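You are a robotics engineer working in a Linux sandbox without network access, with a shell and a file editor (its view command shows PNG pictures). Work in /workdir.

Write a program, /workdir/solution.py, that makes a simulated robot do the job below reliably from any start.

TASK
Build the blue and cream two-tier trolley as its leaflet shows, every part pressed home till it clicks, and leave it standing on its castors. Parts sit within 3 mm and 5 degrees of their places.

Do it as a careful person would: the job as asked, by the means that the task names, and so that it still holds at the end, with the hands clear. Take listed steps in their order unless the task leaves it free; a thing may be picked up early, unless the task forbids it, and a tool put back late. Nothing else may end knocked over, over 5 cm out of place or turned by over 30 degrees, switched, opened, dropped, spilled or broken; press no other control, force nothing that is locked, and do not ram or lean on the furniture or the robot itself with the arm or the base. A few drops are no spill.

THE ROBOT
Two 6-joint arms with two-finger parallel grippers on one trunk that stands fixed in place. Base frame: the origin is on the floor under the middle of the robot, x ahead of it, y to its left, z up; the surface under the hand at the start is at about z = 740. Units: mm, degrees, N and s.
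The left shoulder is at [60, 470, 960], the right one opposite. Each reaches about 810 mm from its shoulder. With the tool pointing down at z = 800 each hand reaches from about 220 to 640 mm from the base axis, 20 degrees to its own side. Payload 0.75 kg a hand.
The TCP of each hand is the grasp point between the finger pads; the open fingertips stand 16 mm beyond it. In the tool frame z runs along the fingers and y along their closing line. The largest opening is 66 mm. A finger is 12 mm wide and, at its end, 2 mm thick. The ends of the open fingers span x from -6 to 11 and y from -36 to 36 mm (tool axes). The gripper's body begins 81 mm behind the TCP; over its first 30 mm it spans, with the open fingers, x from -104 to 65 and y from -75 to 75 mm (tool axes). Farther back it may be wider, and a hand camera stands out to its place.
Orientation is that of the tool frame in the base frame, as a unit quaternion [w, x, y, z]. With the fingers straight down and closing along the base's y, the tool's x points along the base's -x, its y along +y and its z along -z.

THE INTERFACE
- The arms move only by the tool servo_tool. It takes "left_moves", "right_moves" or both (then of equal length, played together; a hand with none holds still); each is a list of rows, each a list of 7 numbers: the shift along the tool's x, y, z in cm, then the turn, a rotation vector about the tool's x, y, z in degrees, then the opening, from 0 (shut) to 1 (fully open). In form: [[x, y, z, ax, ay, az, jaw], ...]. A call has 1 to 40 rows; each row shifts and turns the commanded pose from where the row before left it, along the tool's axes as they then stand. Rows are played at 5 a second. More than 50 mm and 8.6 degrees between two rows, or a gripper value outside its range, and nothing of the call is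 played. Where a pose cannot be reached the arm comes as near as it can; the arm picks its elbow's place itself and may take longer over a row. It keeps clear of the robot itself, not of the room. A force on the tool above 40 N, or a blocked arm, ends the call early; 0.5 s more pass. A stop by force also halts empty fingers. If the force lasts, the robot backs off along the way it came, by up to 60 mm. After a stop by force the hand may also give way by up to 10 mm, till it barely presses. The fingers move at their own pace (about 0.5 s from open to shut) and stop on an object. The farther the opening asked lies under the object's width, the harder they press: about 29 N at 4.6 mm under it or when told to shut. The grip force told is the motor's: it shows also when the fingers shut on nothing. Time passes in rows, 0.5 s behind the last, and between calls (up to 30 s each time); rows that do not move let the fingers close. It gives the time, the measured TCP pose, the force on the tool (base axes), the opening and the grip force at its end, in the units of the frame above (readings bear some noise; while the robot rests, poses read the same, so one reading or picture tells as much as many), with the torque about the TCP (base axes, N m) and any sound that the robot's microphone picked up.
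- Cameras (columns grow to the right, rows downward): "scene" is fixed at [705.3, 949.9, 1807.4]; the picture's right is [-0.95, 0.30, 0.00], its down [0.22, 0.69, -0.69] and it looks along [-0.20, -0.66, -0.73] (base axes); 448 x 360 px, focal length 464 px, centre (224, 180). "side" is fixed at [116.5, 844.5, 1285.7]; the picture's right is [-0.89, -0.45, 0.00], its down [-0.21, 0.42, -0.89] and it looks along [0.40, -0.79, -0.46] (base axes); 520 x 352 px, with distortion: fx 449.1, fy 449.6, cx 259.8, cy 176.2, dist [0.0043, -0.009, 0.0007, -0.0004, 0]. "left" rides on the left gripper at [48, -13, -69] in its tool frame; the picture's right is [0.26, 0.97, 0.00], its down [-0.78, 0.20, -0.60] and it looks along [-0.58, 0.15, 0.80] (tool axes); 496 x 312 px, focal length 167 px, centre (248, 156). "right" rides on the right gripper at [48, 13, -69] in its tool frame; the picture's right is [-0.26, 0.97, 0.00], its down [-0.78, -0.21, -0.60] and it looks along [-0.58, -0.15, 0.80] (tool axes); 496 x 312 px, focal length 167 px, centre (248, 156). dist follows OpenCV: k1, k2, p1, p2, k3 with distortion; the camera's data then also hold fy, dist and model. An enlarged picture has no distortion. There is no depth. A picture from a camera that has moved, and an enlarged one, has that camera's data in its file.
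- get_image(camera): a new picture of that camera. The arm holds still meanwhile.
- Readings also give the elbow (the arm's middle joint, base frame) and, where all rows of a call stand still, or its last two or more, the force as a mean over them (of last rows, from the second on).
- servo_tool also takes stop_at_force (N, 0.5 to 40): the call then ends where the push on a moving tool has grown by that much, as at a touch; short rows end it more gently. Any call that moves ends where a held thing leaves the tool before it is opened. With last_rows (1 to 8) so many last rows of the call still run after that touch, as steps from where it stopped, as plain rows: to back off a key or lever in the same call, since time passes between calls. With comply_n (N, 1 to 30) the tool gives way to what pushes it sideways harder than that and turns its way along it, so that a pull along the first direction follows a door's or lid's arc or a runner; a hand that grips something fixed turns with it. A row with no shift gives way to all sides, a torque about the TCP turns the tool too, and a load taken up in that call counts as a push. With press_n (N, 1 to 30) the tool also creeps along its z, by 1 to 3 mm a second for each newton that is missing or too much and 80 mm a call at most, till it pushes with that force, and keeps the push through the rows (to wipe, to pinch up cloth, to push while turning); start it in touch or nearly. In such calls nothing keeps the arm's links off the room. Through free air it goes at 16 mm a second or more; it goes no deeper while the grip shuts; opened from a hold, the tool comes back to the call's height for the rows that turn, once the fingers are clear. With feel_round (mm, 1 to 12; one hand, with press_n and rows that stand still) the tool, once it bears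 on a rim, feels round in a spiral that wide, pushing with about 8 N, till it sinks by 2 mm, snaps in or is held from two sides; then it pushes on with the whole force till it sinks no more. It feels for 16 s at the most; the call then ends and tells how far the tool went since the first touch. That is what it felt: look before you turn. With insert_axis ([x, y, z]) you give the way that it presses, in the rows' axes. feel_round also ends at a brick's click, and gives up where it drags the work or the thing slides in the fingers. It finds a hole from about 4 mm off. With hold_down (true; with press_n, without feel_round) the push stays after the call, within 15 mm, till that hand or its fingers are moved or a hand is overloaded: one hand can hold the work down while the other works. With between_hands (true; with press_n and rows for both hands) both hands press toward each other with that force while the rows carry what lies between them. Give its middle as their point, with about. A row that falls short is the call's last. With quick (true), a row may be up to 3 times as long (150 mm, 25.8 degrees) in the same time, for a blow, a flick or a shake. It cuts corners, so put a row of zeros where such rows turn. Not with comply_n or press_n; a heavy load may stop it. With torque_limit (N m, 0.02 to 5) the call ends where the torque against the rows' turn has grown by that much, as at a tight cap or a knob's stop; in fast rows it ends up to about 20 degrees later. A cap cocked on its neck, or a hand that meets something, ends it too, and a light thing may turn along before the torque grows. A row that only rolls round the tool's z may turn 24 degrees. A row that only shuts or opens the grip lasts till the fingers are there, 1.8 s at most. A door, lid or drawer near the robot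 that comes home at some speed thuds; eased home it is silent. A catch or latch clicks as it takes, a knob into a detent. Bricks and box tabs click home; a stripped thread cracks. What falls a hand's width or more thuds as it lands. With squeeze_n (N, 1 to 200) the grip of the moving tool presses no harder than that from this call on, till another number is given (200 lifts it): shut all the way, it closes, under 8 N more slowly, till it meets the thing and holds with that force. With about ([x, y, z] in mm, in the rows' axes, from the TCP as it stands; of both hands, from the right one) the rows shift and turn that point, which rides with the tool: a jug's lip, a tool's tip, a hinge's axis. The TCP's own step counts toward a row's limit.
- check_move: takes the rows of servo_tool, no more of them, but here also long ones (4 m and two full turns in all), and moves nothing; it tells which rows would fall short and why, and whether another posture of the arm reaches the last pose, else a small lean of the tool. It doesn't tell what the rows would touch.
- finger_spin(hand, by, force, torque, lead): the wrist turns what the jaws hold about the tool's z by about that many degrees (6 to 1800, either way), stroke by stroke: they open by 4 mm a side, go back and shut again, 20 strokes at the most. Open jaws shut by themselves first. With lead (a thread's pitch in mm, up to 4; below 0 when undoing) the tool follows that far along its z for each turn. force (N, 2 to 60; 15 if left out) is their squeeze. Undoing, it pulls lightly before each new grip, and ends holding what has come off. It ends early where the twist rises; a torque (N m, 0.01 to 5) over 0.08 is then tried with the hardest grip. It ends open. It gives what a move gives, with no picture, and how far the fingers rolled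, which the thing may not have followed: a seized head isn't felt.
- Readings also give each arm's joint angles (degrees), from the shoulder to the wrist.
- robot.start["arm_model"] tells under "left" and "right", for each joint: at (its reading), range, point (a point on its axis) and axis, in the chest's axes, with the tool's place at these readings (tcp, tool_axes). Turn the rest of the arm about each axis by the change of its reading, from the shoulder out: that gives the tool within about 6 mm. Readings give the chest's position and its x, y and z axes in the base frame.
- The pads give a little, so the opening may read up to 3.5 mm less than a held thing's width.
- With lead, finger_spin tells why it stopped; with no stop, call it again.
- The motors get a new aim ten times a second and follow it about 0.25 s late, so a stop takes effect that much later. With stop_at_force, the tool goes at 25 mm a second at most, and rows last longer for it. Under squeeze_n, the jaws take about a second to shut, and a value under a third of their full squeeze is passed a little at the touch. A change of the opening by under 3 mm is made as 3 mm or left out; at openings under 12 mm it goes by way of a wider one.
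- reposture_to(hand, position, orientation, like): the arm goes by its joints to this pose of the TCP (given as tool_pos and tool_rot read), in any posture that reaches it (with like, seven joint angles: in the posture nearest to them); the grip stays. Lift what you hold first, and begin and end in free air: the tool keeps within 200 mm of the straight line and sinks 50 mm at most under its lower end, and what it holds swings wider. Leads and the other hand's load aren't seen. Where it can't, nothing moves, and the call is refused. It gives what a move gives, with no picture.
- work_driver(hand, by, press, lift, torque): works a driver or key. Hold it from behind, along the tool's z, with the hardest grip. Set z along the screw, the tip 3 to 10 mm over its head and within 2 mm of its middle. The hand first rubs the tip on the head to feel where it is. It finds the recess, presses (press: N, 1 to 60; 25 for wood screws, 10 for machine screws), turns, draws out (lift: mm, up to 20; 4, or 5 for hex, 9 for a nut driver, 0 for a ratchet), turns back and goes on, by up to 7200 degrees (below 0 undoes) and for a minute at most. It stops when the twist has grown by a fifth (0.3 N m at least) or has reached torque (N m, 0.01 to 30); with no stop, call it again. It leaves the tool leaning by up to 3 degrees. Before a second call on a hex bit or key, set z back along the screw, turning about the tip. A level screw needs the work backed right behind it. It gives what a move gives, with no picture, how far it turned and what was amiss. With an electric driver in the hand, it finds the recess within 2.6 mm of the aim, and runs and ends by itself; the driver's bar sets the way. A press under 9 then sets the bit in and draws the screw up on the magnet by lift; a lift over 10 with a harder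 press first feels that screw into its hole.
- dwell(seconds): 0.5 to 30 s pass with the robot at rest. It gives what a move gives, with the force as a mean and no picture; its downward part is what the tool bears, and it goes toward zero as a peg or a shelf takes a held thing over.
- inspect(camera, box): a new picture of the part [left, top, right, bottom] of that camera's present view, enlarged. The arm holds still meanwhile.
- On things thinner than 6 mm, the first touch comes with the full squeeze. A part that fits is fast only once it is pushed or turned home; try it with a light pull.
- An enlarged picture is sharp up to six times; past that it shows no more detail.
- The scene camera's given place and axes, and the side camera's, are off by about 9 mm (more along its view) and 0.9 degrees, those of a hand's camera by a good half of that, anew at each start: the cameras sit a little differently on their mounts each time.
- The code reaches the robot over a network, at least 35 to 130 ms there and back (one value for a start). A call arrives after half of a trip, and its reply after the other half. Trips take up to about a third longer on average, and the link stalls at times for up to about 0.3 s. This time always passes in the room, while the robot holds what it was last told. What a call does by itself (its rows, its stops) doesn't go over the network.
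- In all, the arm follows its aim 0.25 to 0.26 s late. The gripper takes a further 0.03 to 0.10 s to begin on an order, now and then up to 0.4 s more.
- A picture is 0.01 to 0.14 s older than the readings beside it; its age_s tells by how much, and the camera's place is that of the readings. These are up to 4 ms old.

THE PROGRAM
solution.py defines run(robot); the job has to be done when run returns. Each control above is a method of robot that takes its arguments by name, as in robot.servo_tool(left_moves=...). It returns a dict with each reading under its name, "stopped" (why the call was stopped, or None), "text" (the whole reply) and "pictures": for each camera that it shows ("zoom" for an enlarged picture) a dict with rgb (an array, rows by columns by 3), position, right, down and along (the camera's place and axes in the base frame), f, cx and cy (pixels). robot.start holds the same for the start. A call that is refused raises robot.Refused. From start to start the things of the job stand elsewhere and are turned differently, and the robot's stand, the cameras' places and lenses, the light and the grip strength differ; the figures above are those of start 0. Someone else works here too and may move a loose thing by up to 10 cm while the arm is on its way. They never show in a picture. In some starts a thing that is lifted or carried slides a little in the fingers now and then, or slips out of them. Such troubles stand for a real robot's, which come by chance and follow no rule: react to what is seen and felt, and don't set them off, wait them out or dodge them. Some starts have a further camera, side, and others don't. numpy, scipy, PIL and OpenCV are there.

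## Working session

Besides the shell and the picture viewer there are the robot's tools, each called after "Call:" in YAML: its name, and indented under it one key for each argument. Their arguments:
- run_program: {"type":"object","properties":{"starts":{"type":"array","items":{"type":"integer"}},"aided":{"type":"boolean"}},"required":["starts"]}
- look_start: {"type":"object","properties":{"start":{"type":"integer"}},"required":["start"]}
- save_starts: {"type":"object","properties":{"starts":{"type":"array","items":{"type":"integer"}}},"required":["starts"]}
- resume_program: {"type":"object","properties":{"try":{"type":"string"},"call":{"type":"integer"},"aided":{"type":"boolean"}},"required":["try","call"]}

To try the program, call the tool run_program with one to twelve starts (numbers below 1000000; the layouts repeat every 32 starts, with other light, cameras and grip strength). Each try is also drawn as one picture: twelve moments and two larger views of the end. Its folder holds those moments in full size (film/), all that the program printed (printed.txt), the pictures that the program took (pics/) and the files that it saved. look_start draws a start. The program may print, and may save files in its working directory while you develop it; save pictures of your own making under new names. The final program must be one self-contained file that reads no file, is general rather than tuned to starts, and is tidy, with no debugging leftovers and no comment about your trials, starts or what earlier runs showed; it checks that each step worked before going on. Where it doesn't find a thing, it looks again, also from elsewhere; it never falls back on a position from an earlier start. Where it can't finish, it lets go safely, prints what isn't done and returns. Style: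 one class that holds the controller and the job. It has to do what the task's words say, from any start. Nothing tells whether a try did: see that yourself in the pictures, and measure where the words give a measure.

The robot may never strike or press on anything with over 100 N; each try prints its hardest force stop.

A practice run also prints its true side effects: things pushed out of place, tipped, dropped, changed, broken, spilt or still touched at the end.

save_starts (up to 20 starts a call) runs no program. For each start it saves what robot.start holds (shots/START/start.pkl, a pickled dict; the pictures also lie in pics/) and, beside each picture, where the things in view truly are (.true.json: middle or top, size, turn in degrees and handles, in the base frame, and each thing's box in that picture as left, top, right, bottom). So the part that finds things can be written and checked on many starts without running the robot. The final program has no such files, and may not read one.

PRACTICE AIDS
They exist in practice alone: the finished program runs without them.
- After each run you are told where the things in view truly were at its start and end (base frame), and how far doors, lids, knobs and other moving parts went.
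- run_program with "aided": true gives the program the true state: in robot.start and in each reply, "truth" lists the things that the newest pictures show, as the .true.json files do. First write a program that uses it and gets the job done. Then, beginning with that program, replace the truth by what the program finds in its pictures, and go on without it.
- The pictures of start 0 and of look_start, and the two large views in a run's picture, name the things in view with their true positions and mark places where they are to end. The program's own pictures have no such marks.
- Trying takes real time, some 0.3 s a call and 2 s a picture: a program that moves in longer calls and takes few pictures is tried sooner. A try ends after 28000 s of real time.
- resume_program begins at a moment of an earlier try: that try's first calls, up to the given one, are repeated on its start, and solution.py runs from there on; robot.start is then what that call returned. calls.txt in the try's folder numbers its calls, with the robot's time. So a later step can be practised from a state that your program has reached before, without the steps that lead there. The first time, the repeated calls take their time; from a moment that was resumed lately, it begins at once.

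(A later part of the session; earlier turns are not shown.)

```bash
cd /workdir && sed -n 1,420p src/70_handle.py
```

```text
    # ------------------------------------------------------------ taking and leaving

    def holds(self, hand):
        """Whether the fingers stand as far apart as their hold should keep them."""
        hold = self.arms[hand].hold
        return hold is not None and HOLDS[hold][1] < self.width(hand) < HOLDS[hold][2]

    def laden(self, hand):
        """Whether the shut fingers have anything at all between them."""
        return self.arms[hand].hold is not None and self.width(hand) > HOLDS["wall"][1]

    def carry(self, hand, posture):
        self.expect(self.travel(hand, posture) and self.laden(hand), f"the {hand} hand lost its load or met something")

    def set_out(self, way, hold):
        """Opens the fingers for a hold and goes to the beginning of a planned way."""
        self.expect(way, f"a {hold} can't be reached")
        self.grip(way.hand, HOLDS[hold][0])
        self.expect(self.travel(way.hand, way.q[0]), "the arm met something")

    def close_in(self, goals, hold):
        """Takes one or both hands to their goals and shuts them."""
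        for hand, T in goals.items():
            self.expect(self.settle(hand, T, PAD, 0.6), "the fingers met something")
        self.grip(list(goals), 0)
        for hand in goals:
            self.arms[hand].hold = hold
        self.note("took", hold, [self.width(hand) for hand in goals])
        self.expect(all(map(self.holds, goals)), f"the fingers missed the {hold}")

    def let_go(self, hands, back=45):
        """Opens the fingers of a hand, or of both, a little and draws them back."""
        hands = [hands] if hands in HANDS else hands
        if self.arms[hands[0]].hold:
            self.grip(hands, min(max(HOLDS[self.arms[hands[0]].hold][0], self.width(hands[0]) + 12), OPENING))
        for arm in map(self.arms.get, hands):
            arm.hold, arm.inside, arm.escape, arm.load = None, None, None, NO_LOAD
        self.glide({hand: self.pose(hand) @ shift(-Z * back) for hand in hands})

    def plan_grasp(self, hand, name, hold, then=None, margin=0):
        """The best way to take a part; then may list ways, in poses of the part, of which one is to follow."""
        tray = self.bearer(self.parts[name].point)
        poses, cost, inside = grasps(hold, self.parts[name].T, self.ground(tray))
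        cost = cost + sum(100 for point, failed in self.misses if failed == hold and norm(point - self.parts[name].point) < 6)
        inside = np.broadcast_to(inside, poses.shape)
        if then is not None:
            cost = cost + self.effort(hand, then @ inv(inside)[:, None, None]).min(1)
            cost += np.maximum(30 + 50 * inside[:, 2, 2], 0)
        if then is not None and hold == "cap":  # level fingers would land on the rim before the cap is home
            cost += np.interp(inside[:, 2, 2], [-0.4, -0.16], [0, 30], right=np.inf)
        way = self.plan(hand, approach(poses), cost, margin, opening=HOLDS[hold][0], ignore=[name, tray, "arm"],
                        more=tray and self.trays[tray][2, 2] > 0 and tray_walls(self.trays[tray]))
        if way:
            way.hold, way.inside = hold, inside[way.index]
        return way

    def best_grasp(self, name, holds, taker, **then):
        """The best way for either hand, rather the taker, to take a part by one of the holds; or None."""
        for margin in (0, -3, -7):
            ways = [way for hand in HANDS for hold in holds if (way := self.plan_grasp(hand, name, hold, then.get(hand), margin))]
            self.note("grasps", self.parts[name].point, taker, [(way.hand, way.hold, int(way.cost)) for way in ways])
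            if ways:
                for way in ways:
                    to_pass = way.hand != taker and bool(self.relays)
                    way.cost += 150 * (way.hand != taker) + (-30 if to_pass else 30) * (way.hold == "stem")
                return min(ways, key=lambda way: way.cost)
        return None

    def keep_grip(self, hand, goal, inside):
        """Notes how a part lies in the fingers, which were meant to be at the goal and have centred it."""
        miss = inv(self.pose(hand)) @ goal
        self.arms[hand].inside = frame(about(1, rotvec(miss[:3, :3])[1]), miss[:3, 3] * [1, 0, 1]) @ inside

    def keep_load(self, hand):
        """Makes what a hand holds count in its need for room."""
        arm = self.arms[hand]
        self.expect(self.holds(hand), f"the load slipped out of the {hand} hand")
        spheres = np.array(LOADS.get(arm.hold, LOADS.get(KINDS.get(arm.hold))))
        arm.load = np.c_[place(arm.inside, spheres[:, :3]), spheres[:, 3]]

    def take(self, name, way):
        """Picks up a part by a planned way, if a last look shows it where it was."""
        hand, part = way.hand, self.parts[name]
        self.park(OTHER[hand])
        self.set_out(way, way.hold)
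        view = self.read(self.picture(hand, part.point, 90), part.kind, part.point)
        self.note("last look", part.kind, agreement([view], part.T, part.kind), support([view], part.T, part.kind), way.cost, way.q[-1])
        self.expect(agreement([view], part.T, part.kind) > 0.3, f"the {part.kind} has moved")
        self.misses.append((part.point, way.hold))
        self.close_in({hand: way.poses[-1]}, way.hold)
        self.keep_grip(hand, way.poses[-1], way.inside)
        self.forget(name)
        self.lift(hand)
        self.misses.pop()

    def lift(self, hand):
        """Raises a part from the table: straight up or, where something overhangs it, back along the tool."""
        def tightness(T):
            return np.clip(4 - self.room(hand, self.inverse(hand, between(tool, T, 6)), ignore=["table", "arm"]), 0, 30).sum()

        tool = self.pose(hand)
        self.keep_load(hand)
        ends = [shift(Z * up) @ tool @ shift(-Z * back) for up, back in ((55, 0), (25, 40), (3, 60))]
        self.note("lift", [int(tightness(T)) for T in ends])
        self.glide({hand: min(ends, key=tightness)})
        self.keep_load(hand)

    def watch(self, hand):
        """Has the other hand measure how a part has come to lie in the fingers. False if it isn't to be made out."""
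        arm, tool = self.arms[hand], self.pose(hand)
        T, kind = tool @ arm.inside, KINDS[arm.hold]
        side = tool[:3, 1] * np.sign(tool[:3, 1] @ (self.arms[OTHER[hand]].shoulder - T[:3, 3]))
        direction = unit((side + (0.4 if kind == "tube" else 1.5) * tool[:3, 2]) * [1, 1, 0]) + 0.6 * Z
        views = self.look_round(kind == "tube", OTHER[hand], tool[:3, 3], 220, direction=direction, ignore=self.trays)
        for view in views:
            view.covered = self.covered(view)
            slide, moved = slipped(view, T, tool @ shift(PAD / 2))
            self.note("slide", slide, rotvec((inv(tool) @ moved @ inv(arm.inside))[:3, :3]))
            T = moved if abs(slide) > 15 or norm(moved[:3, 2] - T[:3, 2]) > 0.12 else T
        views += self.look_round(2, OTHER[hand], place(T, Z * 8), 180, 80, direction=direction, ignore=self.trays)
        self.park(OTHER[hand])
        if views:
            for view in views:
                view.covered = self.covered(view)
            if kind == "tube":
                T, score = track_tube(views, T, tool @ shift(PAD / 2))
            else:
                T, score = track(views, T, kind, frame(T[:3, :3].T @ tool[:3, :3]))
            self.note("watch", kind, len(views), score, (inv(tool) @ T)[:3, 3] - arm.inside[:3, 3], rotvec((inv(tool) @ T @ inv(arm.inside))[:3, :3]))
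            for view in views: view.tube, view.was, view.kind = T, tool @ arm.inside, kind  # note
            if score < 0.28:
                return False
            arm.inside = inv(tool) @ T
            self.keep_load(hand)
        return True

    def receive(self, hand, hold, grips, extra):
        """Shuts a hand on the part that the other holds out. True if it has the part as planned."""
        def part():
            return self.pose(OTHER[hand]) @ self.arms[OTHER[hand]].inside

        self.grip(hand, HOLDS[hold][0])
        way = self.plan(hand, approach(part() @ grips, (90, 0)), extra, ignore=["arm"])
        self.expect(way and self.travel(hand, way.q[0]), "the hands can't meet")
        grip = grips[way.index]
        self.settle(hand, part() @ grip @ shift(-Z * 30), PAD, 1.5)
        self.settle(hand, part() @ grip, PAD, 0.6)
        self.note("taker", way.cost, way.q[-1], place(inv(self.pose(hand)) @ part() @ grip, PAD) - PAD)
        if norm(place(self.pose(hand), PAD) - place(part() @ grip, PAD)) > 3:
            return False
        self.grip(hand, 0)
        self.arms[hand].hold = hold
        self.note("handed", self.width(hand), place(inv(self.pose(hand)) @ part() @ grip, PAD) - PAD, rotvec((inv(self.pose(hand)) @ part() @ grip)[:3, :3]))
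        if self.holds(hand):
            self.keep_grip(hand, part() @ grip, inv(grip))
        return self.holds(hand)

    def hand_over(self, giver, hold, grips, extra, turns):
        """Passes a part to the other hand.

        The grips are tool poses in the part's axes, each with an extra cost; turns are ways to hold the part out.
        """
        taker = OTHER[giver]
        x, y, index = grid((330, 380, 430), (-80, 0, 80), range(len(turns)))
        meetings = frame(turns[index.astype(int)], np.c_[x, y, 0 * x + TABLE + 170])
        cost = (self.effort(taker, approach(meetings[:, None] @ grips, (90, 0))) + extra).min(1) + np.abs(y) / 20
        self.park(taker)
        way = self.plan(giver, meetings[:, None] @ inv(self.arms[giver].inside), cost, margin=15, ignore=["arm"])
        self.expect(way, "the hands can't meet")
        self.note("meet", meetings[way.index][:3, 3], meetings[way.index][:3, 2], way.cost, way.q[-1])
        self.carry(giver, way.q[0])
        for _ in range(3):
            if self.receive(taker, hold, grips, extra):
                self.let_go(giver, 80)
                return self.keep_load(taker)
            self.let_go(taker, 80)
            self.expect(self.watch(giver), "a part isn't where it was in the fingers")
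        raise RuntimeError("a part could not be handed over")

    def clearance(self, points, ignore=()):
        """How far points on the table are from the nearest solid."""
        return np.min([box_distance(solid, points + Z * up) for name, solid in self.solids.items()
                       for up in (3, 20, 50) if name not in ignore], 0)

    def free_places(self, hand, taker, kind, away):
        """Frames on the table where one hand may lay a part for the taker to get, and their costs."""
        half, pitch, along = LYING[kind]
        spots = self.spots[norm(self.spots - self.arms[hand].shoulder) < 720]
        if away:
            spots = spots[~self.crowding(spots, 75)]
        inland = np.minimum(spots[:, 0] - self.spots[:, 0].min(), self.spots[:, 1].max() - spots[:, 1]) + 20
        worth = (np.minimum(np.minimum(self.clearance(spots), inland), 70) - norm(spots - self.pose(hand)[:3, 3]) / 30
                 - np.maximum(norm(spots - self.arms[taker].shoulder) - 540, 0) / 3
                 - np.maximum(norm(spots - self.arms[hand].shoulder) - 560, 0) / 5
                 - sum(np.maximum(50 - norm(spots - point), 0) for point in self.relays))
        spot, yaw = grid(np.argsort(-worth)[:120:3], range(0, 360, 20)).astype(int)
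        places = frame(about(2, yaw), spots[spot])
        line = place(places, np.outer(np.linspace(-half, half, 7), X))
        off_table = cKDTree(self.spots).query(line)[0].max(1) > 40
        cost = 3 * np.maximum(30 - self.clearance(line).min(1), 0) + 300 * off_table - worth[spot]
        again = places[:, None] @ fingers(pitch, np.array([0, 180]), [along, 0, 6])
        q = self.inverse(taker, again.reshape(-1, 4, 4), self.home(taker))
        free = self.room(taker, q, 26, NO_LOAD, ["arm", "table"]) > 6
        return places, cost + np.minimum(np.where(free, strain(q), np.inf).reshape(-1, 2).min(1), 100)

    def lay_down(self, hand, taker, away=False):
        """Lays a held part on a free place where the taker can get it well. Returns the hand that let it go.

        If asked, the taker's own hand lays it away from the trolley's site. A castor for which the hands
        find no common place goes from hand to hand, or is laid where it can first be taken by its stem.
        """
        arm, kind = self.arms[hand], KINDS[self.arms[hand].hold]
        places, cost = self.free_places(hand, taker, kind, away and hand == taker)
        moves, extra = lowering(arm.hold, arm.inside)
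        ways = (places[:, None, None] @ moves @ inv(arm.inside)).reshape(-1, *moves.shape[1:])
        way = self.plan(hand, ways, (cost[:, None] + extra).ravel(), opening=HOLDS[arm.hold][0], load=NO_LOAD)
        if kind == "castor" and hand != taker and (not way or way.cost > 95 or arm.hold == "stem" and len(self.relays) > 1):
            if arm.hold != "stem":
                return self.lay_down(hand, hand)
            self.pass_castor(hand)
            return self.lay_down(taker, taker, away)
        self.expect(way, "there is no free place on the table")
        spot = places[way.index // len(extra)] @ shift(Z * TUBE_HEIGHTS[1]) @ turn(1, 90)
        self.note("lay", spot[:3, 3], heading(spot[:3, 2]), way.cost, way.q[-1])
        self.carry(hand, way.q[0])
        self.settle(hand, way.poses[1], tolerance=1.5)
        self.follow({hand: np.concatenate([between(a, b, 3) for a, b in zip(way.poses[1:], way.poses[2:])])})
        self.let_go(hand)
        self.relays.append(spot[:3, 3])
        self.register(kind, spot[:3, 3], spot @ shift(-MIDDLE[kind]) if kind == "tube" else None)
        return hand

    def shifting_holds(self, part):
        if part.kind == "cap":
            return ["cap", "lump"]
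        holds = ["wheel"] * int(abs(part.T[2, 1]) < 0.6 and len(self.relays) % 4 < 3) + ["stem"] * int(slope(part.T) < 40)
        return holds + ["disc"] * int(abs(part.T[2, 1]) >= 0.6) or ["wheel"]

    def shift_part(self, name, taker, away=False):
        """Moves a castor or cap as lay_down does, or else a neighbour that hems it in. None if nothing can be reached."""
        point = self.parts[name].point
        near = sorted((norm(self.parts[other].point - point), other) for other in self.measured())
        for apart, name in (pair for pair in near if pair[0] < 90):
            taker = self.nearer(point) if apart else taker
            if way := self.best_grasp(name, self.shifting_holds(self.parts[name]), taker):
                break
        else:
            self.awkward.append(point)
            return None
        self.take(name, way)
        return self.lay_down(way.hand, taker, away)

    # ------------------------------------------------------------ pressing parts home

    def push(self, goals, point, forces):
        """Presses ever harder down on a point of one tool or both, which are to end at the goals.

        True if something clicked.
        """
        snaps, loads, aims = self.snaps, {}, {}
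        for hand, T in goals.items():
            q = self.joints(hand)
            self.swing(hand, q)
            loads[hand], aims[hand] = torques(q + self.arms[hand].offsets, point, -Z), place(T, point)
        for force in forces:
            commands = {}
            for hand, T in goals.items():
                q = self.inverse(hand, frame(T[:3, :3], aims[hand]) @ shift(-point))
                commands[hand] = [command_for(q, np.clip(loads[hand] / 0.08, -1, 1), force * loads[hand])]
            if np.isnan(list(commands.values())).any() or any(self.arms[hand].command is None for hand in goals):
                break
            self.play(commands)
            misses = np.array([place(self.pose(hand), point) - place(T, point) for hand, T in goals.items()])
            aims = {hand: aims[hand] - 0.6 * miss * [1, 1, 0] for hand, miss in zip(goals, misses)}
            self.note("push", force, [0, 0], *misses, [self.reading[hand + "_ft_force"] for hand in goals])
            if self.snaps > snaps or misses[:, 2].min() < -5 or norm(misses[:, :2]).max() > 10:
                break
        for hand in goals:
            self.swing(hand, self.joints(hand))
        return self.snaps > snaps

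    def press(self, points):
        """Presses down on a point of the trolley for each hand, with shut fingers."""
        goals = {}
        self.park(*HANDS)
        for hand, point in points.items():
            yaw, tilt, roll = grid(range(0, 360, 20), range(0, 41, 10), (0, 90, 180, 270))
            poses = frame(pointing(yaw, tilt, roll), point) @ shift(-PAD)
            way = self.plan(hand, shift(np.outer([60, 10], Z)) @ poses[:, None], tilt / 3 + 10 * (roll % 180 == 0), 3,
                            opening=0, ignore=self.trolley())
            self.expect(way, "a place to press can't be reached")
            self.note("press", tilt[way.index], roll[way.index], way.cost, way.q[-1])
            self.grip(hand, 0)
            self.expect(self.travel(hand, way.q[0]) and self.settle(hand, way.poses[1], PAD, 1), "the hand met something")
            goals[hand] = poses[way.index]
        self.glide(goals, 3)
        self.push({hand: shift(-2 * Z) @ T for hand, T in goals.items()}, PAD, PUSHES["tray" if len(goals) > 1 else "cap"])
        self.glide({hand: shift(Z * 60) @ self.pose(hand) for hand in goals})

    def recheck(self, name, hand):
        """Has a hand measure a tray again, and parks it."""
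        self.expect(self.locate_tray(name, self.trays[name], hand), f"the {name} tray is not to be seen")
        self.park(hand)

    def socket(self, kind, corner):
        """The mouth of the socket for a part."""
        return place(self.trays[FITTED[kind][0]], SOCKETS[corner] + Z * TRAY[2] * (kind != "castor"))

    def hook_ways(self, hand, kind, corner, yaws):
        """Poses of a part on its way into a socket, from above it to home, for each yaw and way to lean.

        It leans along the arm, which is stiff that way and gives way sideways.
        """
        along, up, lean, _ = np.r_[[HOOKS[kind][0] + [0, 30, 0, 0]], HOOKS[kind], [[0, -SEAT[kind], 0, 0]]].T
        mouth, ways = self.socket(kind, corner), []
        toward = unit((self.arms[hand].shoulder - mouth) * [1, 1, 0])
        for ahead in (toward,) if kind == "castor" else (toward, -toward):
            path = frame(rot(np.outer(lean, np.cross(Z, ahead))), mouth + np.outer(along, ahead) + np.outer(up, Z))
            ways.append(path @ turn(2, yaws)[:, None])
        return np.concatenate(ways)

    def plan_insertion(self, hand, kind, ways, inside, cost=0):
        return self.plan(hand, ways[:, [0, 1, 8, 11, -1]] @ inv(inside), cost, margin=0 if kind == "tube" else -2,
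                         opening=HOLDS["hood" if kind == "castor" else kind][0], load=NO_LOAD)

    def insert(self, hand, kind, corner, yaws=YAWS):
        """Hooks the leaning part's low edge into a socket that faces up, rights the part and presses it home."""
        arm, tray = self.arms[hand], FITTED[kind][0]
        for attempt in range(3 if kind == "cap" else 6):
            self.park(OTHER[hand])
            ways = self.hook_ways(hand, kind, corner, yaws)
            cost = 22 * (np.arange(len(ways)) >= len(yaws)) + 8 * attempt * self.random.random(len(ways))
            way = self.plan_insertion(hand, kind, ways, arm.inside, cost)
            self.expect(way, f"a {kind}'s socket can't be reached")
            self.note("insert", kind, corner, way.index, way.cost, way.q[-1])
            self.carry(hand, way.q[0])
            self.expect(self.locate_tray(tray, self.trays[tray], OTHER[hand]), f"the {tray} tray is not to be seen")
            planned = arm.inside
            self.expect(self.watch(hand), f"the {kind} isn't where it was in the fingers")
            if norm(place(planned @ inv(arm.inside), -80 * Z) + 80 * Z) > 20:
                continue
            mouth, path = self.socket(kind, corner), self.hook_ways(hand, kind, corner, yaws)[way.index]
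            poses, tip, snaps = path @ inv(arm.inside), arm.inside[:3, 3], self.snaps
            self.expect(self.settle(hand, poses[1], tip, 0.7) and self.holds(hand), f"the {kind} slipped or met something")
            self.follow({hand: poses[2:-1]}, np.outer(HOOKS[kind][1:, 3], -Z), tip)
            gone = place(self.pose(hand), tip) - mouth
            self.note("hooked", gone, self.width(hand))
            along = shift(gone * [1, 1, 0])
            if self.snaps > snaps or gone[2] < -4.5 and self.push({hand: along @ poses[-1]}, tip, PUSHES[kind]):
                self.fitted[kind].add(corner)
                self.relays.clear()
                self.set_tray(tray, along @ self.trays[tray])
                return self.let_go(hand)
            self.swing(hand, self.joints(hand))
            self.glide({hand: shift(Z * (mouth[2] + 35 - place(self.pose(hand), tip)[2])) @ self.pose(hand)}, 5)
        raise RuntimeError(f"a {kind} didn't click")

    # ------------------------------------------------------------ the castors

    def fetch_castor(self, hand):
        """Picks up a castor by its stem, with the wheel hanging down."""
        for _ in range(6):
            name = self.find("castor", hand)
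            T = self.parts[name].T
            way = 20 < slope(T) < 42 and T[2, 0] < -0.7 and self.plan_grasp(hand, name, "stem")
            if way and way.cost < 70 + 30 * len(self.relays):
                return self.take(name, way)
            self.shift_part(name, hand)
        raise RuntimeError("no castor could be taken by its stem")

    def pass_castor(self, giver, extra=0):
        """One hand holds a castor out by its stem, and the other takes it across the hood."""
        yaw, tilt = grid(-SIDE[giver] * np.arange(30, 151, 15), (45, 59))
        self.hand_over(giver, "hood", HOOD_GRIPS, extra + 60 * (1 + HOOD_GRIPS[:, 2, 2]), about(2, yaw) @ about(1, tilt))

    def make_way(self, hand, ways):
        """Measures, and if need be moves, the loose parts that keep the fingers from a castor's ways into its socket."""
        for _ in range(4):
            near = [name for name in self.loose("castor") + self.loose("cap")
                    if box_distance(self.solids[name], ways[0, -1, :3, 3]) < 50]
            if not near or any(self.plan_insertion(hand, "castor", ways, inv(grip)) for grip in HOOD_GRIPS[:2]):
                return
            name = max(near, key=lambda name: (self.parts[name].T is None, self.parts[name].kind == "castor"))
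            known, name = self.parts[name].T is not None, self.examine(name, hand)
            if known and name:
                self.shift_part(name, hand, True)

    def fit_castor(self, corner):
        """Presses a castor into the upturned blue tray; the near ones trail toward the robot."""
        if corner in self.fitted["castor"]:
            return
        hand = self.nearer(self.socket("castor", corner))
        trails = YAWS if SOCKETS[corner, 1] > 0 else np.array([heading(-self.trays["blue"][:3, 1])])
        ways = self.hook_ways(hand, "castor", corner, trails)
        self.make_way(hand, ways)
        self.fetch_castor(OTHER[hand])
        self.pass_castor(OTHER[hand], self.effort(hand, ways[:, [0, -1]] @ HOOD_GRIPS[:, None, None]).min(1))
        self.insert(hand, "castor", corner, trails)

    # ------------------------------------------------------------ turning the tray over

    def choose_site(self):
        """Where the trolley is to stand: within reach of both hands and clear of the other things."""
        x, y = grid(range(400, 561, 5), range(-160, 101, 5))
        sites = frame(about(2, 90), np.c_[x, y, 0 * x + TABLE + CASTOR_HEIGHT])
        outline = place(sites, flat(grid(np.linspace(-149, 149, 21), np.linspace(-88, 88, 11)).T, 5 - CASTOR_HEIGHT))
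        gaps = {name: box_distance(solid, outline).min(1) for name, solid in self.solids.items()
                if name not in self.trolley() + self.loose("castor") + self.loose("cap")}
        elbow_room = np.min([gap for name, gap in gaps.items() if name not in BLOCKS], 0)
        reach = np.max([norm(place(sites, SOCKETS[corner]) - self.arms[hand].shoulder)
                        for hand, corner in zip(HANDS, (1, 3))], 0)
        cost = (x / 4 + np.maximum(reach - 600, 0) ** 2 / 60 + 10 * np.maximum(27 - np.min(list(gaps.values()), 0), 0)
                + np.maximum(80 - elbow_room, 0) ** 2 / 60)
        self.note("site", sites[cost.argmin(), :3, 3], cost.min())
        return sites[cost.argmin()]

    def crowding(self, points, margin=65):
        """Whether points on the table lie near, under or behind the blue tray or its site."""
        return np.any([(np.abs(points[..., 1] - y) < TRAY[0] / 2 + margin) & (points[..., 0] > x - TRAY[1] / 2 - margin)
```

```bash
cd /workdir && sed -n 420,819p src/70_handle.py
```

```text
        return np.any([(np.abs(points[..., 1] - y) < TRAY[0] / 2 + margin) & (points[..., 0] > x - TRAY[1] / 2 - margin)
                       for x, y in (self.site[:2, 3], self.trays["blue"][:2, 3])], 0)

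    def misplaced(self, share):
        """Yields the small parts that are in the trolley's way, each with the hand that should have it.

        If the caps are to be shared, two belong within easy reach of each hand.
        """
        caps = sorted(self.loose("cap"), key=lambda name: self.parts[name].point[1])
        takers = dict(zip(caps, ["right", "right", "left", "left"])) if share else {}
        for name in caps + self.loose("castor"):
            point = self.parts[name].point
            taker = takers.get(name, self.nearer(point))
            far = taker != self.nearer(point) and norm(point - self.arms[taker].shoulder) > 640
            if far or self.crowding(point) or self.bearer(point):
                yield name, taker

    def clear_site(self):
        """Moves the misplaced parts. Returns the places of those that could not be reached."""
        stuck, share = [], True
        for count in range(18):
            share = share and count < 12 and len(self.relays) < 3
            pending = [(name, taker) for name, taker in self.misplaced(share)
                       if all(norm(self.parts[name].point - point) > 10 for point in stuck)]
            if not pending:
                break
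            name, taker = pending[0]
            name = self.examine(name, self.nearer(self.parts[name].point))
            hand = name and self.shift_part(name, taker, True)
            if hand == taker:
                self.relays.clear()
            elif name and not hand:
                stuck.append(self.parts[name].point)
        self.relays.clear()
        return stuck

    def make_room(self):
        """Clears the site; if a part or a far socket is out of reach, it also draws the tray nearer."""
        self.take_stock()
        self.site = self.choose_site()
        stuck, tray = self.clear_site(), self.trays["blue"]
        mouths = place(tray, SOCKETS)
        if not stuck and max(norm(mouth - self.arms[self.nearer(mouth)].shoulder) for mouth in mouths) < 700:
            return
        x, y = grid(np.arange(0, min(self.site[0, 3] - 30 - tray[0, 3], -1), -5), range(-100, 101, 5))
        moves = np.c_[x, y, 0 * x]
        goals = frame(about(2, 90) @ about(0, 180), tray[:3, 3] + moves)
        outlines = place(goals, flat(grid(np.linspace(-149, 149, 31), (-88, 0, 88)).T, 26))
        gaps = [self.clearance(outlines - moves[:, None] * back, self.trolley()) for back in (0, 0.4)]
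        cost = x + np.abs(goals[:, 1, 3]) / 2 + 20 * np.maximum(10 - np.min(gaps, (0, 2)), 0)
        for point in stuck:
            cost -= np.minimum([box_distance(tray_box(goal), point) for goal in goals], 90)
        self.note("slide", goals[cost.argmin(), :3, 3], cost.min())
        self.move_by_wheels(lambda tray: np.r_[[tray], between(tray, goals[cost.argmin()], 15)])
        self.let_go(HANDS)
        self.find_trolley()
        self.site = self.choose_site()
        self.clear_site()

    def reach_for_wheel(self, hand, axles):
        """Goes over a fitted castor whose axle is to pass through some upright frames. Returns the tool's path."""
        pitch, flip = grid(range(-55, 1, 5), (0, 180))
        paths = axles @ turn(1, pitch)[:, None] @ fingers(0, flip, -10 * Z)[:, None]
        way = self.plan(hand, np.concatenate([approach(paths[:, 0], (60, 25)), paths[:, ::4], paths[:, -1:]], 1),
                        pitch ** 2 / 150, opening=HOLDS["fitted castor"][0], ignore=self.trolley() + ["arm"])
        self.set_out(way, "fitted castor")
        self.note("wheel", pitch[way.index], way.cost, way.q[-1])
        return paths[way.index]

    def straighten(self, hand):
        """Turns the near castor on that side until it trails toward the robot."""
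        for _ in range(4):
            seat = self.trays["blue"] @ shift(near_socket(hand) + Z * SEAT["castor"]) @ turn(0, 180) @ turn(2, 90)
            views = self.look_round(2, hand, place(seat, AXLE), 160, 70, ignore=self.trolley())
            for view in views:
                view.covered = self.covered(view)
                view.seat = seat  # note
            angle = swivel(views, seat) if views else 0
            self.note("swivel", hand, angle)
            if abs(angle) < 25:
                return self.park(hand)
            angles = np.linspace(angle, angle - np.clip(angle, -100, 100), 21)
            path = self.reach_for_wheel(hand, seat @ turn(2, angles) @ shift(AXLE) @ turn(2, 180))
            self.close_in({hand: path[0]}, "fitted castor")
            self.follow({hand: path[1:]})
            self.let_go(hand)
            self.recheck("blue", hand)
        raise RuntimeError("a castor would not turn")

    def move_tray(self, paths):
        self.expect(self.follow(paths) and all(map(self.holds, paths)), "the tray slipped or met something")

    def move_by_wheels(self, course):
        """Takes the upturned tray by its near castors through the poses that course lists for it."""
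        self.find_trolley()
        self.park(*HANDS)
        for hand in HANDS:
            self.straighten(hand)
        poses, paths = course(self.trays["blue"]), {}
        for hand in HANDS:
            axles = place(poses, near_socket(hand) + [0, -AXLE[0], SEAT["castor"] - AXLE[2]])
            axles[16:, 2] -= 1.5
            paths[hand] = self.reach_for_wheel(hand, frame(about(2, heading(poses[:, :3, 0]) - 90), axles))
        self.close_in({hand: path[0] for hand, path in paths.items()}, "fitted castor")
        for hand, path in paths.items():
            self.arms[hand].escape = path[::-1]
        self.move_tray({hand: path[1:] for hand, path in paths.items()})
        self.set_tray("blue", poses[-1])

    def raising(self, tray):
        """The tray's poses while its near side rises, until it stands on its far rim."""
        hinge = shift([0, TRAY[1] / 2, TRAY[2]])
        edge = place(tray, hinge[:3, 3])
        drawn = frame(about(2, 90) @ about(0, 180), [min(520, edge[0] - 35), (edge[1] + self.site[1, 3]) / 2, TABLE])
        bases = np.r_[[tray @ hinge], between(tray @ hinge, drawn, 15), [drawn] * 8]
        return bases @ turn(0, 3.0 * np.arange(len(bases))) @ inv(hinge)

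    def set_tray_upright(self):
        """Pinches the standing tray's short walls, one hand after the other, and turns it onto its castors.

        Once the lower castors touch the table, the hands only sink, and the tray pivots between the fingers.
        """
        tray, pivot = self.trays["blue"], shift([0, -35, 23])
        poses = between(tray, self.site, 28)
        to_turn = norm(rotvec(poses[:, :3, :3] @ self.site[:3, :3].T))
        lowest = np.minimum(place(poses, [0, TRAY[1] / 2, TRAY[2]])[:, 2], place(poses, [0, 88, -21.3])[:, 2] - 13.8)
        poses[:, 2, 3] += TABLE - lowest + np.interp(range(28), [0, 2, 6, 10], [4, 8, 8, -1])
        pitch, flip, lag = grid(range(15, 41, 5), (0, 180), (30, 40, 50, 60, 68))
        held = poses @ pivot @ turn(0, np.minimum(to_turn - lag[:, None], 0)) @ inv(pivot)
        for hand, arm in self.arms.items():
            self.let_go(hand, 60)
            grips = wall_grips(0 * lag + WALLS[0] * SIDE[hand], pivot[1, 3] + 11 * np.tan(np.radians(pitch)), -pitch, flip)
            way = self.plan(hand, np.concatenate([approach(tray @ grips, (60, 0)), held @ grips[:, None]], 1),
                            np.where(lag - pitch > 39, np.inf, (pitch + lag) / 3),
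                            opening=HOLDS["wall"][0], ignore=self.trolley() + ["arm"])
            self.expect(way and self.travel(hand, way.q[0]), "the tray's wall can't be reached")
            self.note("pinch", pitch[way.index], flip[way.index], lag[way.index], way.cost, way.q[1], way.q[-1])
            self.grip(hand, HOLDS["wall"][0])
            self.close_in({hand: way.poses[1]}, "wall")
            arm.escape = held[way.index] @ inv(tray) @ self.pose(hand)
        self.set_tray("blue", self.site)
        self.move_tray({hand: arm.escape for hand, arm in self.arms.items()})
        self.let_go(HANDS)

    def turn_over(self):
        if self.trays["blue"][2, 2] < 0:
            self.make_room()
            self.move_by_wheels(self.raising)
            self.set_tray_upright()
            self.find_trolley()
        self.expect(self.trays["blue"][2, 2] > 0, "the blue tray doesn't stand on its castors")

    def roll_home(self):
        """Measures the trolley; if it has strayed from its site, pinches its near wall and rolls it back."""
        name = "cream" if self.stacked else "blue"
        home = self.site @ shift(Z * STOREY * self.stacked)
        self.find_trolley()
        if norm(place(self.trays[name], SOCKETS) - place(home, SOCKETS)).max() < 45:
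            return
        self.park(*HANDS)
        tray, hand = self.trays[name], self.nearer(self.trays[name][:3, 3] + home[:3, 3] * Y)
        grips, extra = long_wall_grips()
        extra = extra + self.effort(hand, home @ grips[:, None])
        way = self.plan(hand, approach(tray @ grips, (70, 0)), extra, opening=HOLDS["wall"][0], ignore=[name])
        self.note("roll home", tray[:3, 3], home[:3, 3], way and way.cost)
        if way:
            self.set_out(way, "wall")
            self.close_in({hand: way.poses[-1]}, "wall")
            self.glide({hand: home @ inv(tray) @ self.pose(hand)}, 4)
            self.set_tray(name, home)
            self.let_go(hand, 70)
            self.recheck(name, hand)

    # ------------------------------------------------------------ the tubes

    def fit_tube(self, corner):
        """Stands a tube in a socket of the blue tray, with the hand on that side."""
        if corner in self.fitted["tube"]:
            return
        self.roll_home()
        name, hand = self.find_tube(), self.nearer(self.socket("tube", corner))
        ends = self.hook_ways(hand, "tube", corner, YAWS)[:, [0, -1]]
        way = self.best_grasp(name, ["tube"], self.nearer(self.parts[name].point), **{hand: ends})
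        self.expect(way, "a tube can't be reached")
        self.take(name, way)
        if way.hand != hand:
            giver = self.arms[way.hand]
            giver.inside = giver.inside @ END_FOR_END
            side, along, pitch, flip = grid(range(-60, 61, 30), (45, 55), (10, 20, 30), (0, 180))
            grips = turn(2, heading(giver.inside[2, :3]) + side) @ tube_grips(along, pitch, flip, 10)
            extra = (self.effort(hand, ends @ grips[:, None, None]).min(1) + 30 - pitch + (55 - along) / 2
                     + 6 * np.maximum(10 - hands_gap(way.hand, giver.inside @ grips), 0))
            yaw, tilt, spin = grid(range(0, 360, 45), (0, 45, 90, 135, 180), range(0, 360, 45))
            self.hand_over(way.hand, "tube", grips, extra, about(2, yaw) @ about(1, tilt) @ about(2, spin))
        self.insert(hand, "tube", corner)

    # ------------------------------------------------------------ the cream tray

    def tray_way(self):
        """Poses of the cream tray on its way onto the tubes; its near side leans down and is hooked on first."""
        along, up, lean, _ = np.r_[[LIGHT_HOOK[0] + [0, 25, 0, 0]], LIGHT_HOOK[:-1], TRAY_LANDING].T
        hinge = Y * SOCKETS[0, 1]
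        return (self.trays["blue"] @ shift(hinge + Z * TUBE_TOP) @ turn(0, -lean)
                @ shift(np.outer(up, Z) - np.outer(along, Y) - hinge))

    def fetch_cream_tray(self):
        """Pinches the middle of a long wall and lifts the tray. Returns the hand that has it."""
        self.park(*HANDS)
        self.refind_cream_tray()
        hand = self.nearer(self.trays["cream"][:3, 3])
        grips, extra = long_wall_grips()
        extra = extra + self.effort(hand, self.tray_way()[[0, -1]] @ grips[:, None])
        trays = self.trays["cream"] @ turn(2, np.array([0, 180]))
        way = self.plan(hand, approach(np.concatenate(trays[:, None] @ grips), (70, 0)), np.tile(extra, 2),
                        opening=HOLDS["wall"][0], ignore=["cream", "arm"])
        self.park(OTHER[hand])
        self.set_out(way, "wall")
        self.note("cream grip", way.index, way.cost, way.q[-1])
        tray = self.trays["cream"] = trays[way.index // len(grips)]
        found = find_pattern(self.picture(hand), tray @ shift(Z * FLOOR))
        self.note("last look tray", found and (len(found.points), found.lead, (inv(tray) @ found.T)[:3, 3]))
        self.expect(found and norm(found.T[:3, 3] - tray[:3, 3]) < 7, "the cream tray has moved")
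        self.close_in({hand: way.poses[-1]}, "wall")
        self.arms[hand].inside = inv(self.pose(hand)) @ tray
        del self.solids["cream"]
        self.glide({hand: shift(Z * 90) @ self.pose(hand)})
        self.keep_load(hand)
        return hand

    def put_back(self, hand):
        """Sets the cream tray down where it lay."""
        poses = shift(np.outer([90, 1], Z)) @ self.trays["cream"] @ inv(self.arms[hand].inside)
        way = self.plan(hand, poses[None], load=NO_LOAD, ignore=["cream"])
        self.expect(way, "the cream tray can't be put back")
        self.carry(hand, way.q[0])
        self.glide({hand: poses[1]}, 5)
        self.let_go(hand, 70)
        self.set_tray("cream", self.trays["cream"])

    def watch_tray(self, hand):
        """Has the other hand measure how the tray hangs in the fingers; returns its pose."""
        arm = self.arms[hand]
        T = next(self.sight_tray("cream", self.pose(hand) @ arm.inside, OTHER[hand]), None)
        self.park(OTHER[hand])
        self.expect(T is not None, "the tray isn't where it was in the fingers")
        self.note("in hand", (inv(self.pose(hand) @ arm.inside) @ T)[:3, 3], rotvec((inv(self.pose(hand) @ arm.inside) @ T)[:3, :3]))
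        arm.inside = inv(self.pose(hand)) @ T
        self.keep_load(hand)
        return T

    def lands(self, hand):
        """Whether all the held tray's sockets are on the tubes; if only just, it is first lowered farther."""
        for again in (False, True):
            tray = self.watch_tray(hand)
            depths = TUBE_TOP - place(inv(self.trays["blue"]) @ tray, SOCKETS)[:, 2]
            self.note("depths", depths)
            if again or depths.min() > 4 or depths.max() < 2.5:
                return depths.min() > 4
            self.glide({hand: level(tray, self.site[2, 3] + TUBE_TOP - 12) @ inv(self.arms[hand].inside)}, 3)

    def mount_cream_tray(self):
        """Hooks the cream tray onto the near tubes, lowers it onto the far ones and lets go."""
        if self.stacked:
            return
        self.roll_home()
        hand = self.fetch_cream_tray()
        arm, waiting = self.arms[hand], self.joints(hand)
        for aside in (0, 0, 2, -2, 3.5):
            self.recheck("blue", OTHER[hand])
            way = self.plan(hand, self.tray_way()[None, [0, 1, 8, -1]] @ inv(arm.inside), load=NO_LOAD)
            self.expect(way, "the tubes' tops can't be reached")
            self.note("mount", way.cost, way.q[-1])
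            self.carry(hand, way.q[0])
            self.watch_tray(hand)
            poses, hinge = shift(-X * aside) @ self.tray_way() @ inv(arm.inside), place(arm.inside, Y * SOCKETS[0, 1])
            self.expect(self.settle(hand, poses[1], hinge, 0.6, 4), "the tray met something")
            self.follow({hand: poses[2:]})
            if self.lands(hand):
                self.stacked = True
                self.set_tray("cream", level(self.pose(hand) @ arm.inside, self.site[2, 3] + STOREY))
                return self.let_go(hand)
            self.glide({hand: shift(Z * 30) @ self.pose(hand)}, 3)
            self.glide({hand: shift(Z * 30) @ self.pose(hand)})
            self.carry(hand, waiting)
        raise RuntimeError("the cream tray didn't go onto the tubes")

    def all_clicked(self):
        return self.snaps >= sum(map(len, self.fitted.values())) + self.stacked

    def press_cream_tray(self):
        """Presses on the tray's floor with both hands until it clicks."""
        if not self.all_clicked():
            self.find_trolley()
            self.press({hand: place(self.trays["cream"], [90 * SIDE[hand], 0, FLOOR + 2]) for hand in HANDS})
        self.expect(self.all_clicked(), "a joint hasn't clicked")

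    # ------------------------------------------------------------ the caps

    def capped(self, corner):
        """Whether a cap is to be seen in a corner of the cream tray."""
        T = shift(self.socket("cap", corner) - Z * SEAT["cap"])
        hand = self.nearer(T[:3, 3])
        self.park(OTHER[hand])
        views = self.look_round(2, hand, place(T, MIDDLE["cap"]), 180, 70, ignore=self.trolley())
        for view in views:
            view.evidence, view.covered = blueness(view.rgb), self.covered(view)
        self.note("capped", corner, len(views), agreement(views, T, "cap"))
        return agreement(views, T, "cap") > 0

    def fit_cap(self, corner):
        """Takes a cap by its head and presses it into the top of a corner."""
        if corner in self.fitted["cap"]:
            return
        self.roll_home()
        owner = self.nearer(self.socket("cap", corner))
        for _ in range(6):
            name = self.find("cap", owner)
            for hand in (owner, OTHER[owner]):
                ways = self.hook_ways(hand, "cap", corner, YAWS)
                way = self.plan_grasp(hand, name, "cap", ways[:, [0, -1]])
                if way and way.cost < 200 + 50 * len(self.relays) and self.plan_insertion(hand, "cap", ways, way.inside):
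                    self.take(name, way)
                    return self.insert(hand, "cap", corner)
            self.shift_part(name, owner, True)
        raise RuntimeError("no cap could be taken by its head")

    def finish(self):
        """Presses the joints again if one was heard to come loose, and sees that the trolley stands."""
        for corner in range(4):
            self.fit_cap(corner)
            if not self.all_clicked():
                self.find_trolley()
                mouth = self.socket("cap", corner)
                self.press({self.nearer(mouth): mouth + Z * 15})
        self.press_cream_tray()
        self.find_trolley()

    # ------------------------------------------------------------ the job

    def free_hands(self):
        """Puts down whatever the hands hold and parks them."""
        escapes = {}
        for hand, arm in self.arms.items():
            if arm.escape is not None and self.holds(hand):
                escapes[hand], arm.escape = arm.escape, None
            elif arm.inside is None or not self.laden(hand):
                self.let_go(hand, 60 if arm.hold or self.room(hand, self.joints(hand)[None])[0] < 15 else 0)
        if escapes:
            first = max(norm(path[:, :3, 3] - self.pose(hand)[:3, 3]).argmin() for hand, path in escapes.items())
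            self.follow({hand: path[first:] for hand, path in escapes.items()})
            self.let_go(list(escapes), 60)
        for hand, arm in self.arms.items():
            if arm.hold:
                self.glide({hand: shift(Z * 40) @ self.pose(hand)})
                self.park(OTHER[hand])
                if arm.hold == "tube":
                    self.watch(hand)
                if arm.hold == "wall":
                    self.put_back(hand)
                else:
                    self.lay_down(hand, hand)
        self.park(*HANDS)

    def recover(self):
        """After trouble: frees the hands, and looks where the trolley and the loose parts now are."""
        self.free_hands()
        if self.site is not None:
            self.take_stock()
            self.search_trays()
        if self.stacked:
            self.fitted["cap"] = set(filter(self.capped, range(4)))
            self.set_tray("cream", self.trays["cream"])

    def persist(self, step, *arguments):
        """Does a step of the job; after trouble it recovers and tries again. False if all tries fail."""
        for self.retries in range(7):
            try:
                if self.retries:
                    self.recover()
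                step(*arguments)
                return True
            except Exception as trouble:
                print(f"Trouble: {trouble}.")
                self.note("TROUBLE", trouble)
        return False

    def build(self):
        """Does the leaflet's steps in their order, and prints those that could not be done."""
        steps = [("finding the parts", self.survey),
                 ("castor 1", self.fit_castor, 1), ("castor 2", self.fit_castor, 3), ("making room", self.make_room),
                 ("castor 3", self.fit_castor, 0), ("castor 4", self.fit_castor, 2), ("turning over", self.turn_over),
                 *((f"tube {i + 1}", self.fit_tube, corner) for i, corner in enumerate((3, 2, 1, 0))),
                 ("the cream tray", self.mount_cream_tray), ("pressing it home", self.press_cream_tray),
                 *((f"cap {i + 1}", self.fit_cap, corner) for i, corner in enumerate((3, 1, 2, 0))),
                 ("the last check", self.finish)]
        while steps and self.persist(*steps[0][1:]):
            self.mark(steps[0][0])
            steps.pop(0)
        self.persist(self.free_hands)
        print(f"Not done: {', '.join(step[0] for step in steps)}." if steps else "The trolley is built.")
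```

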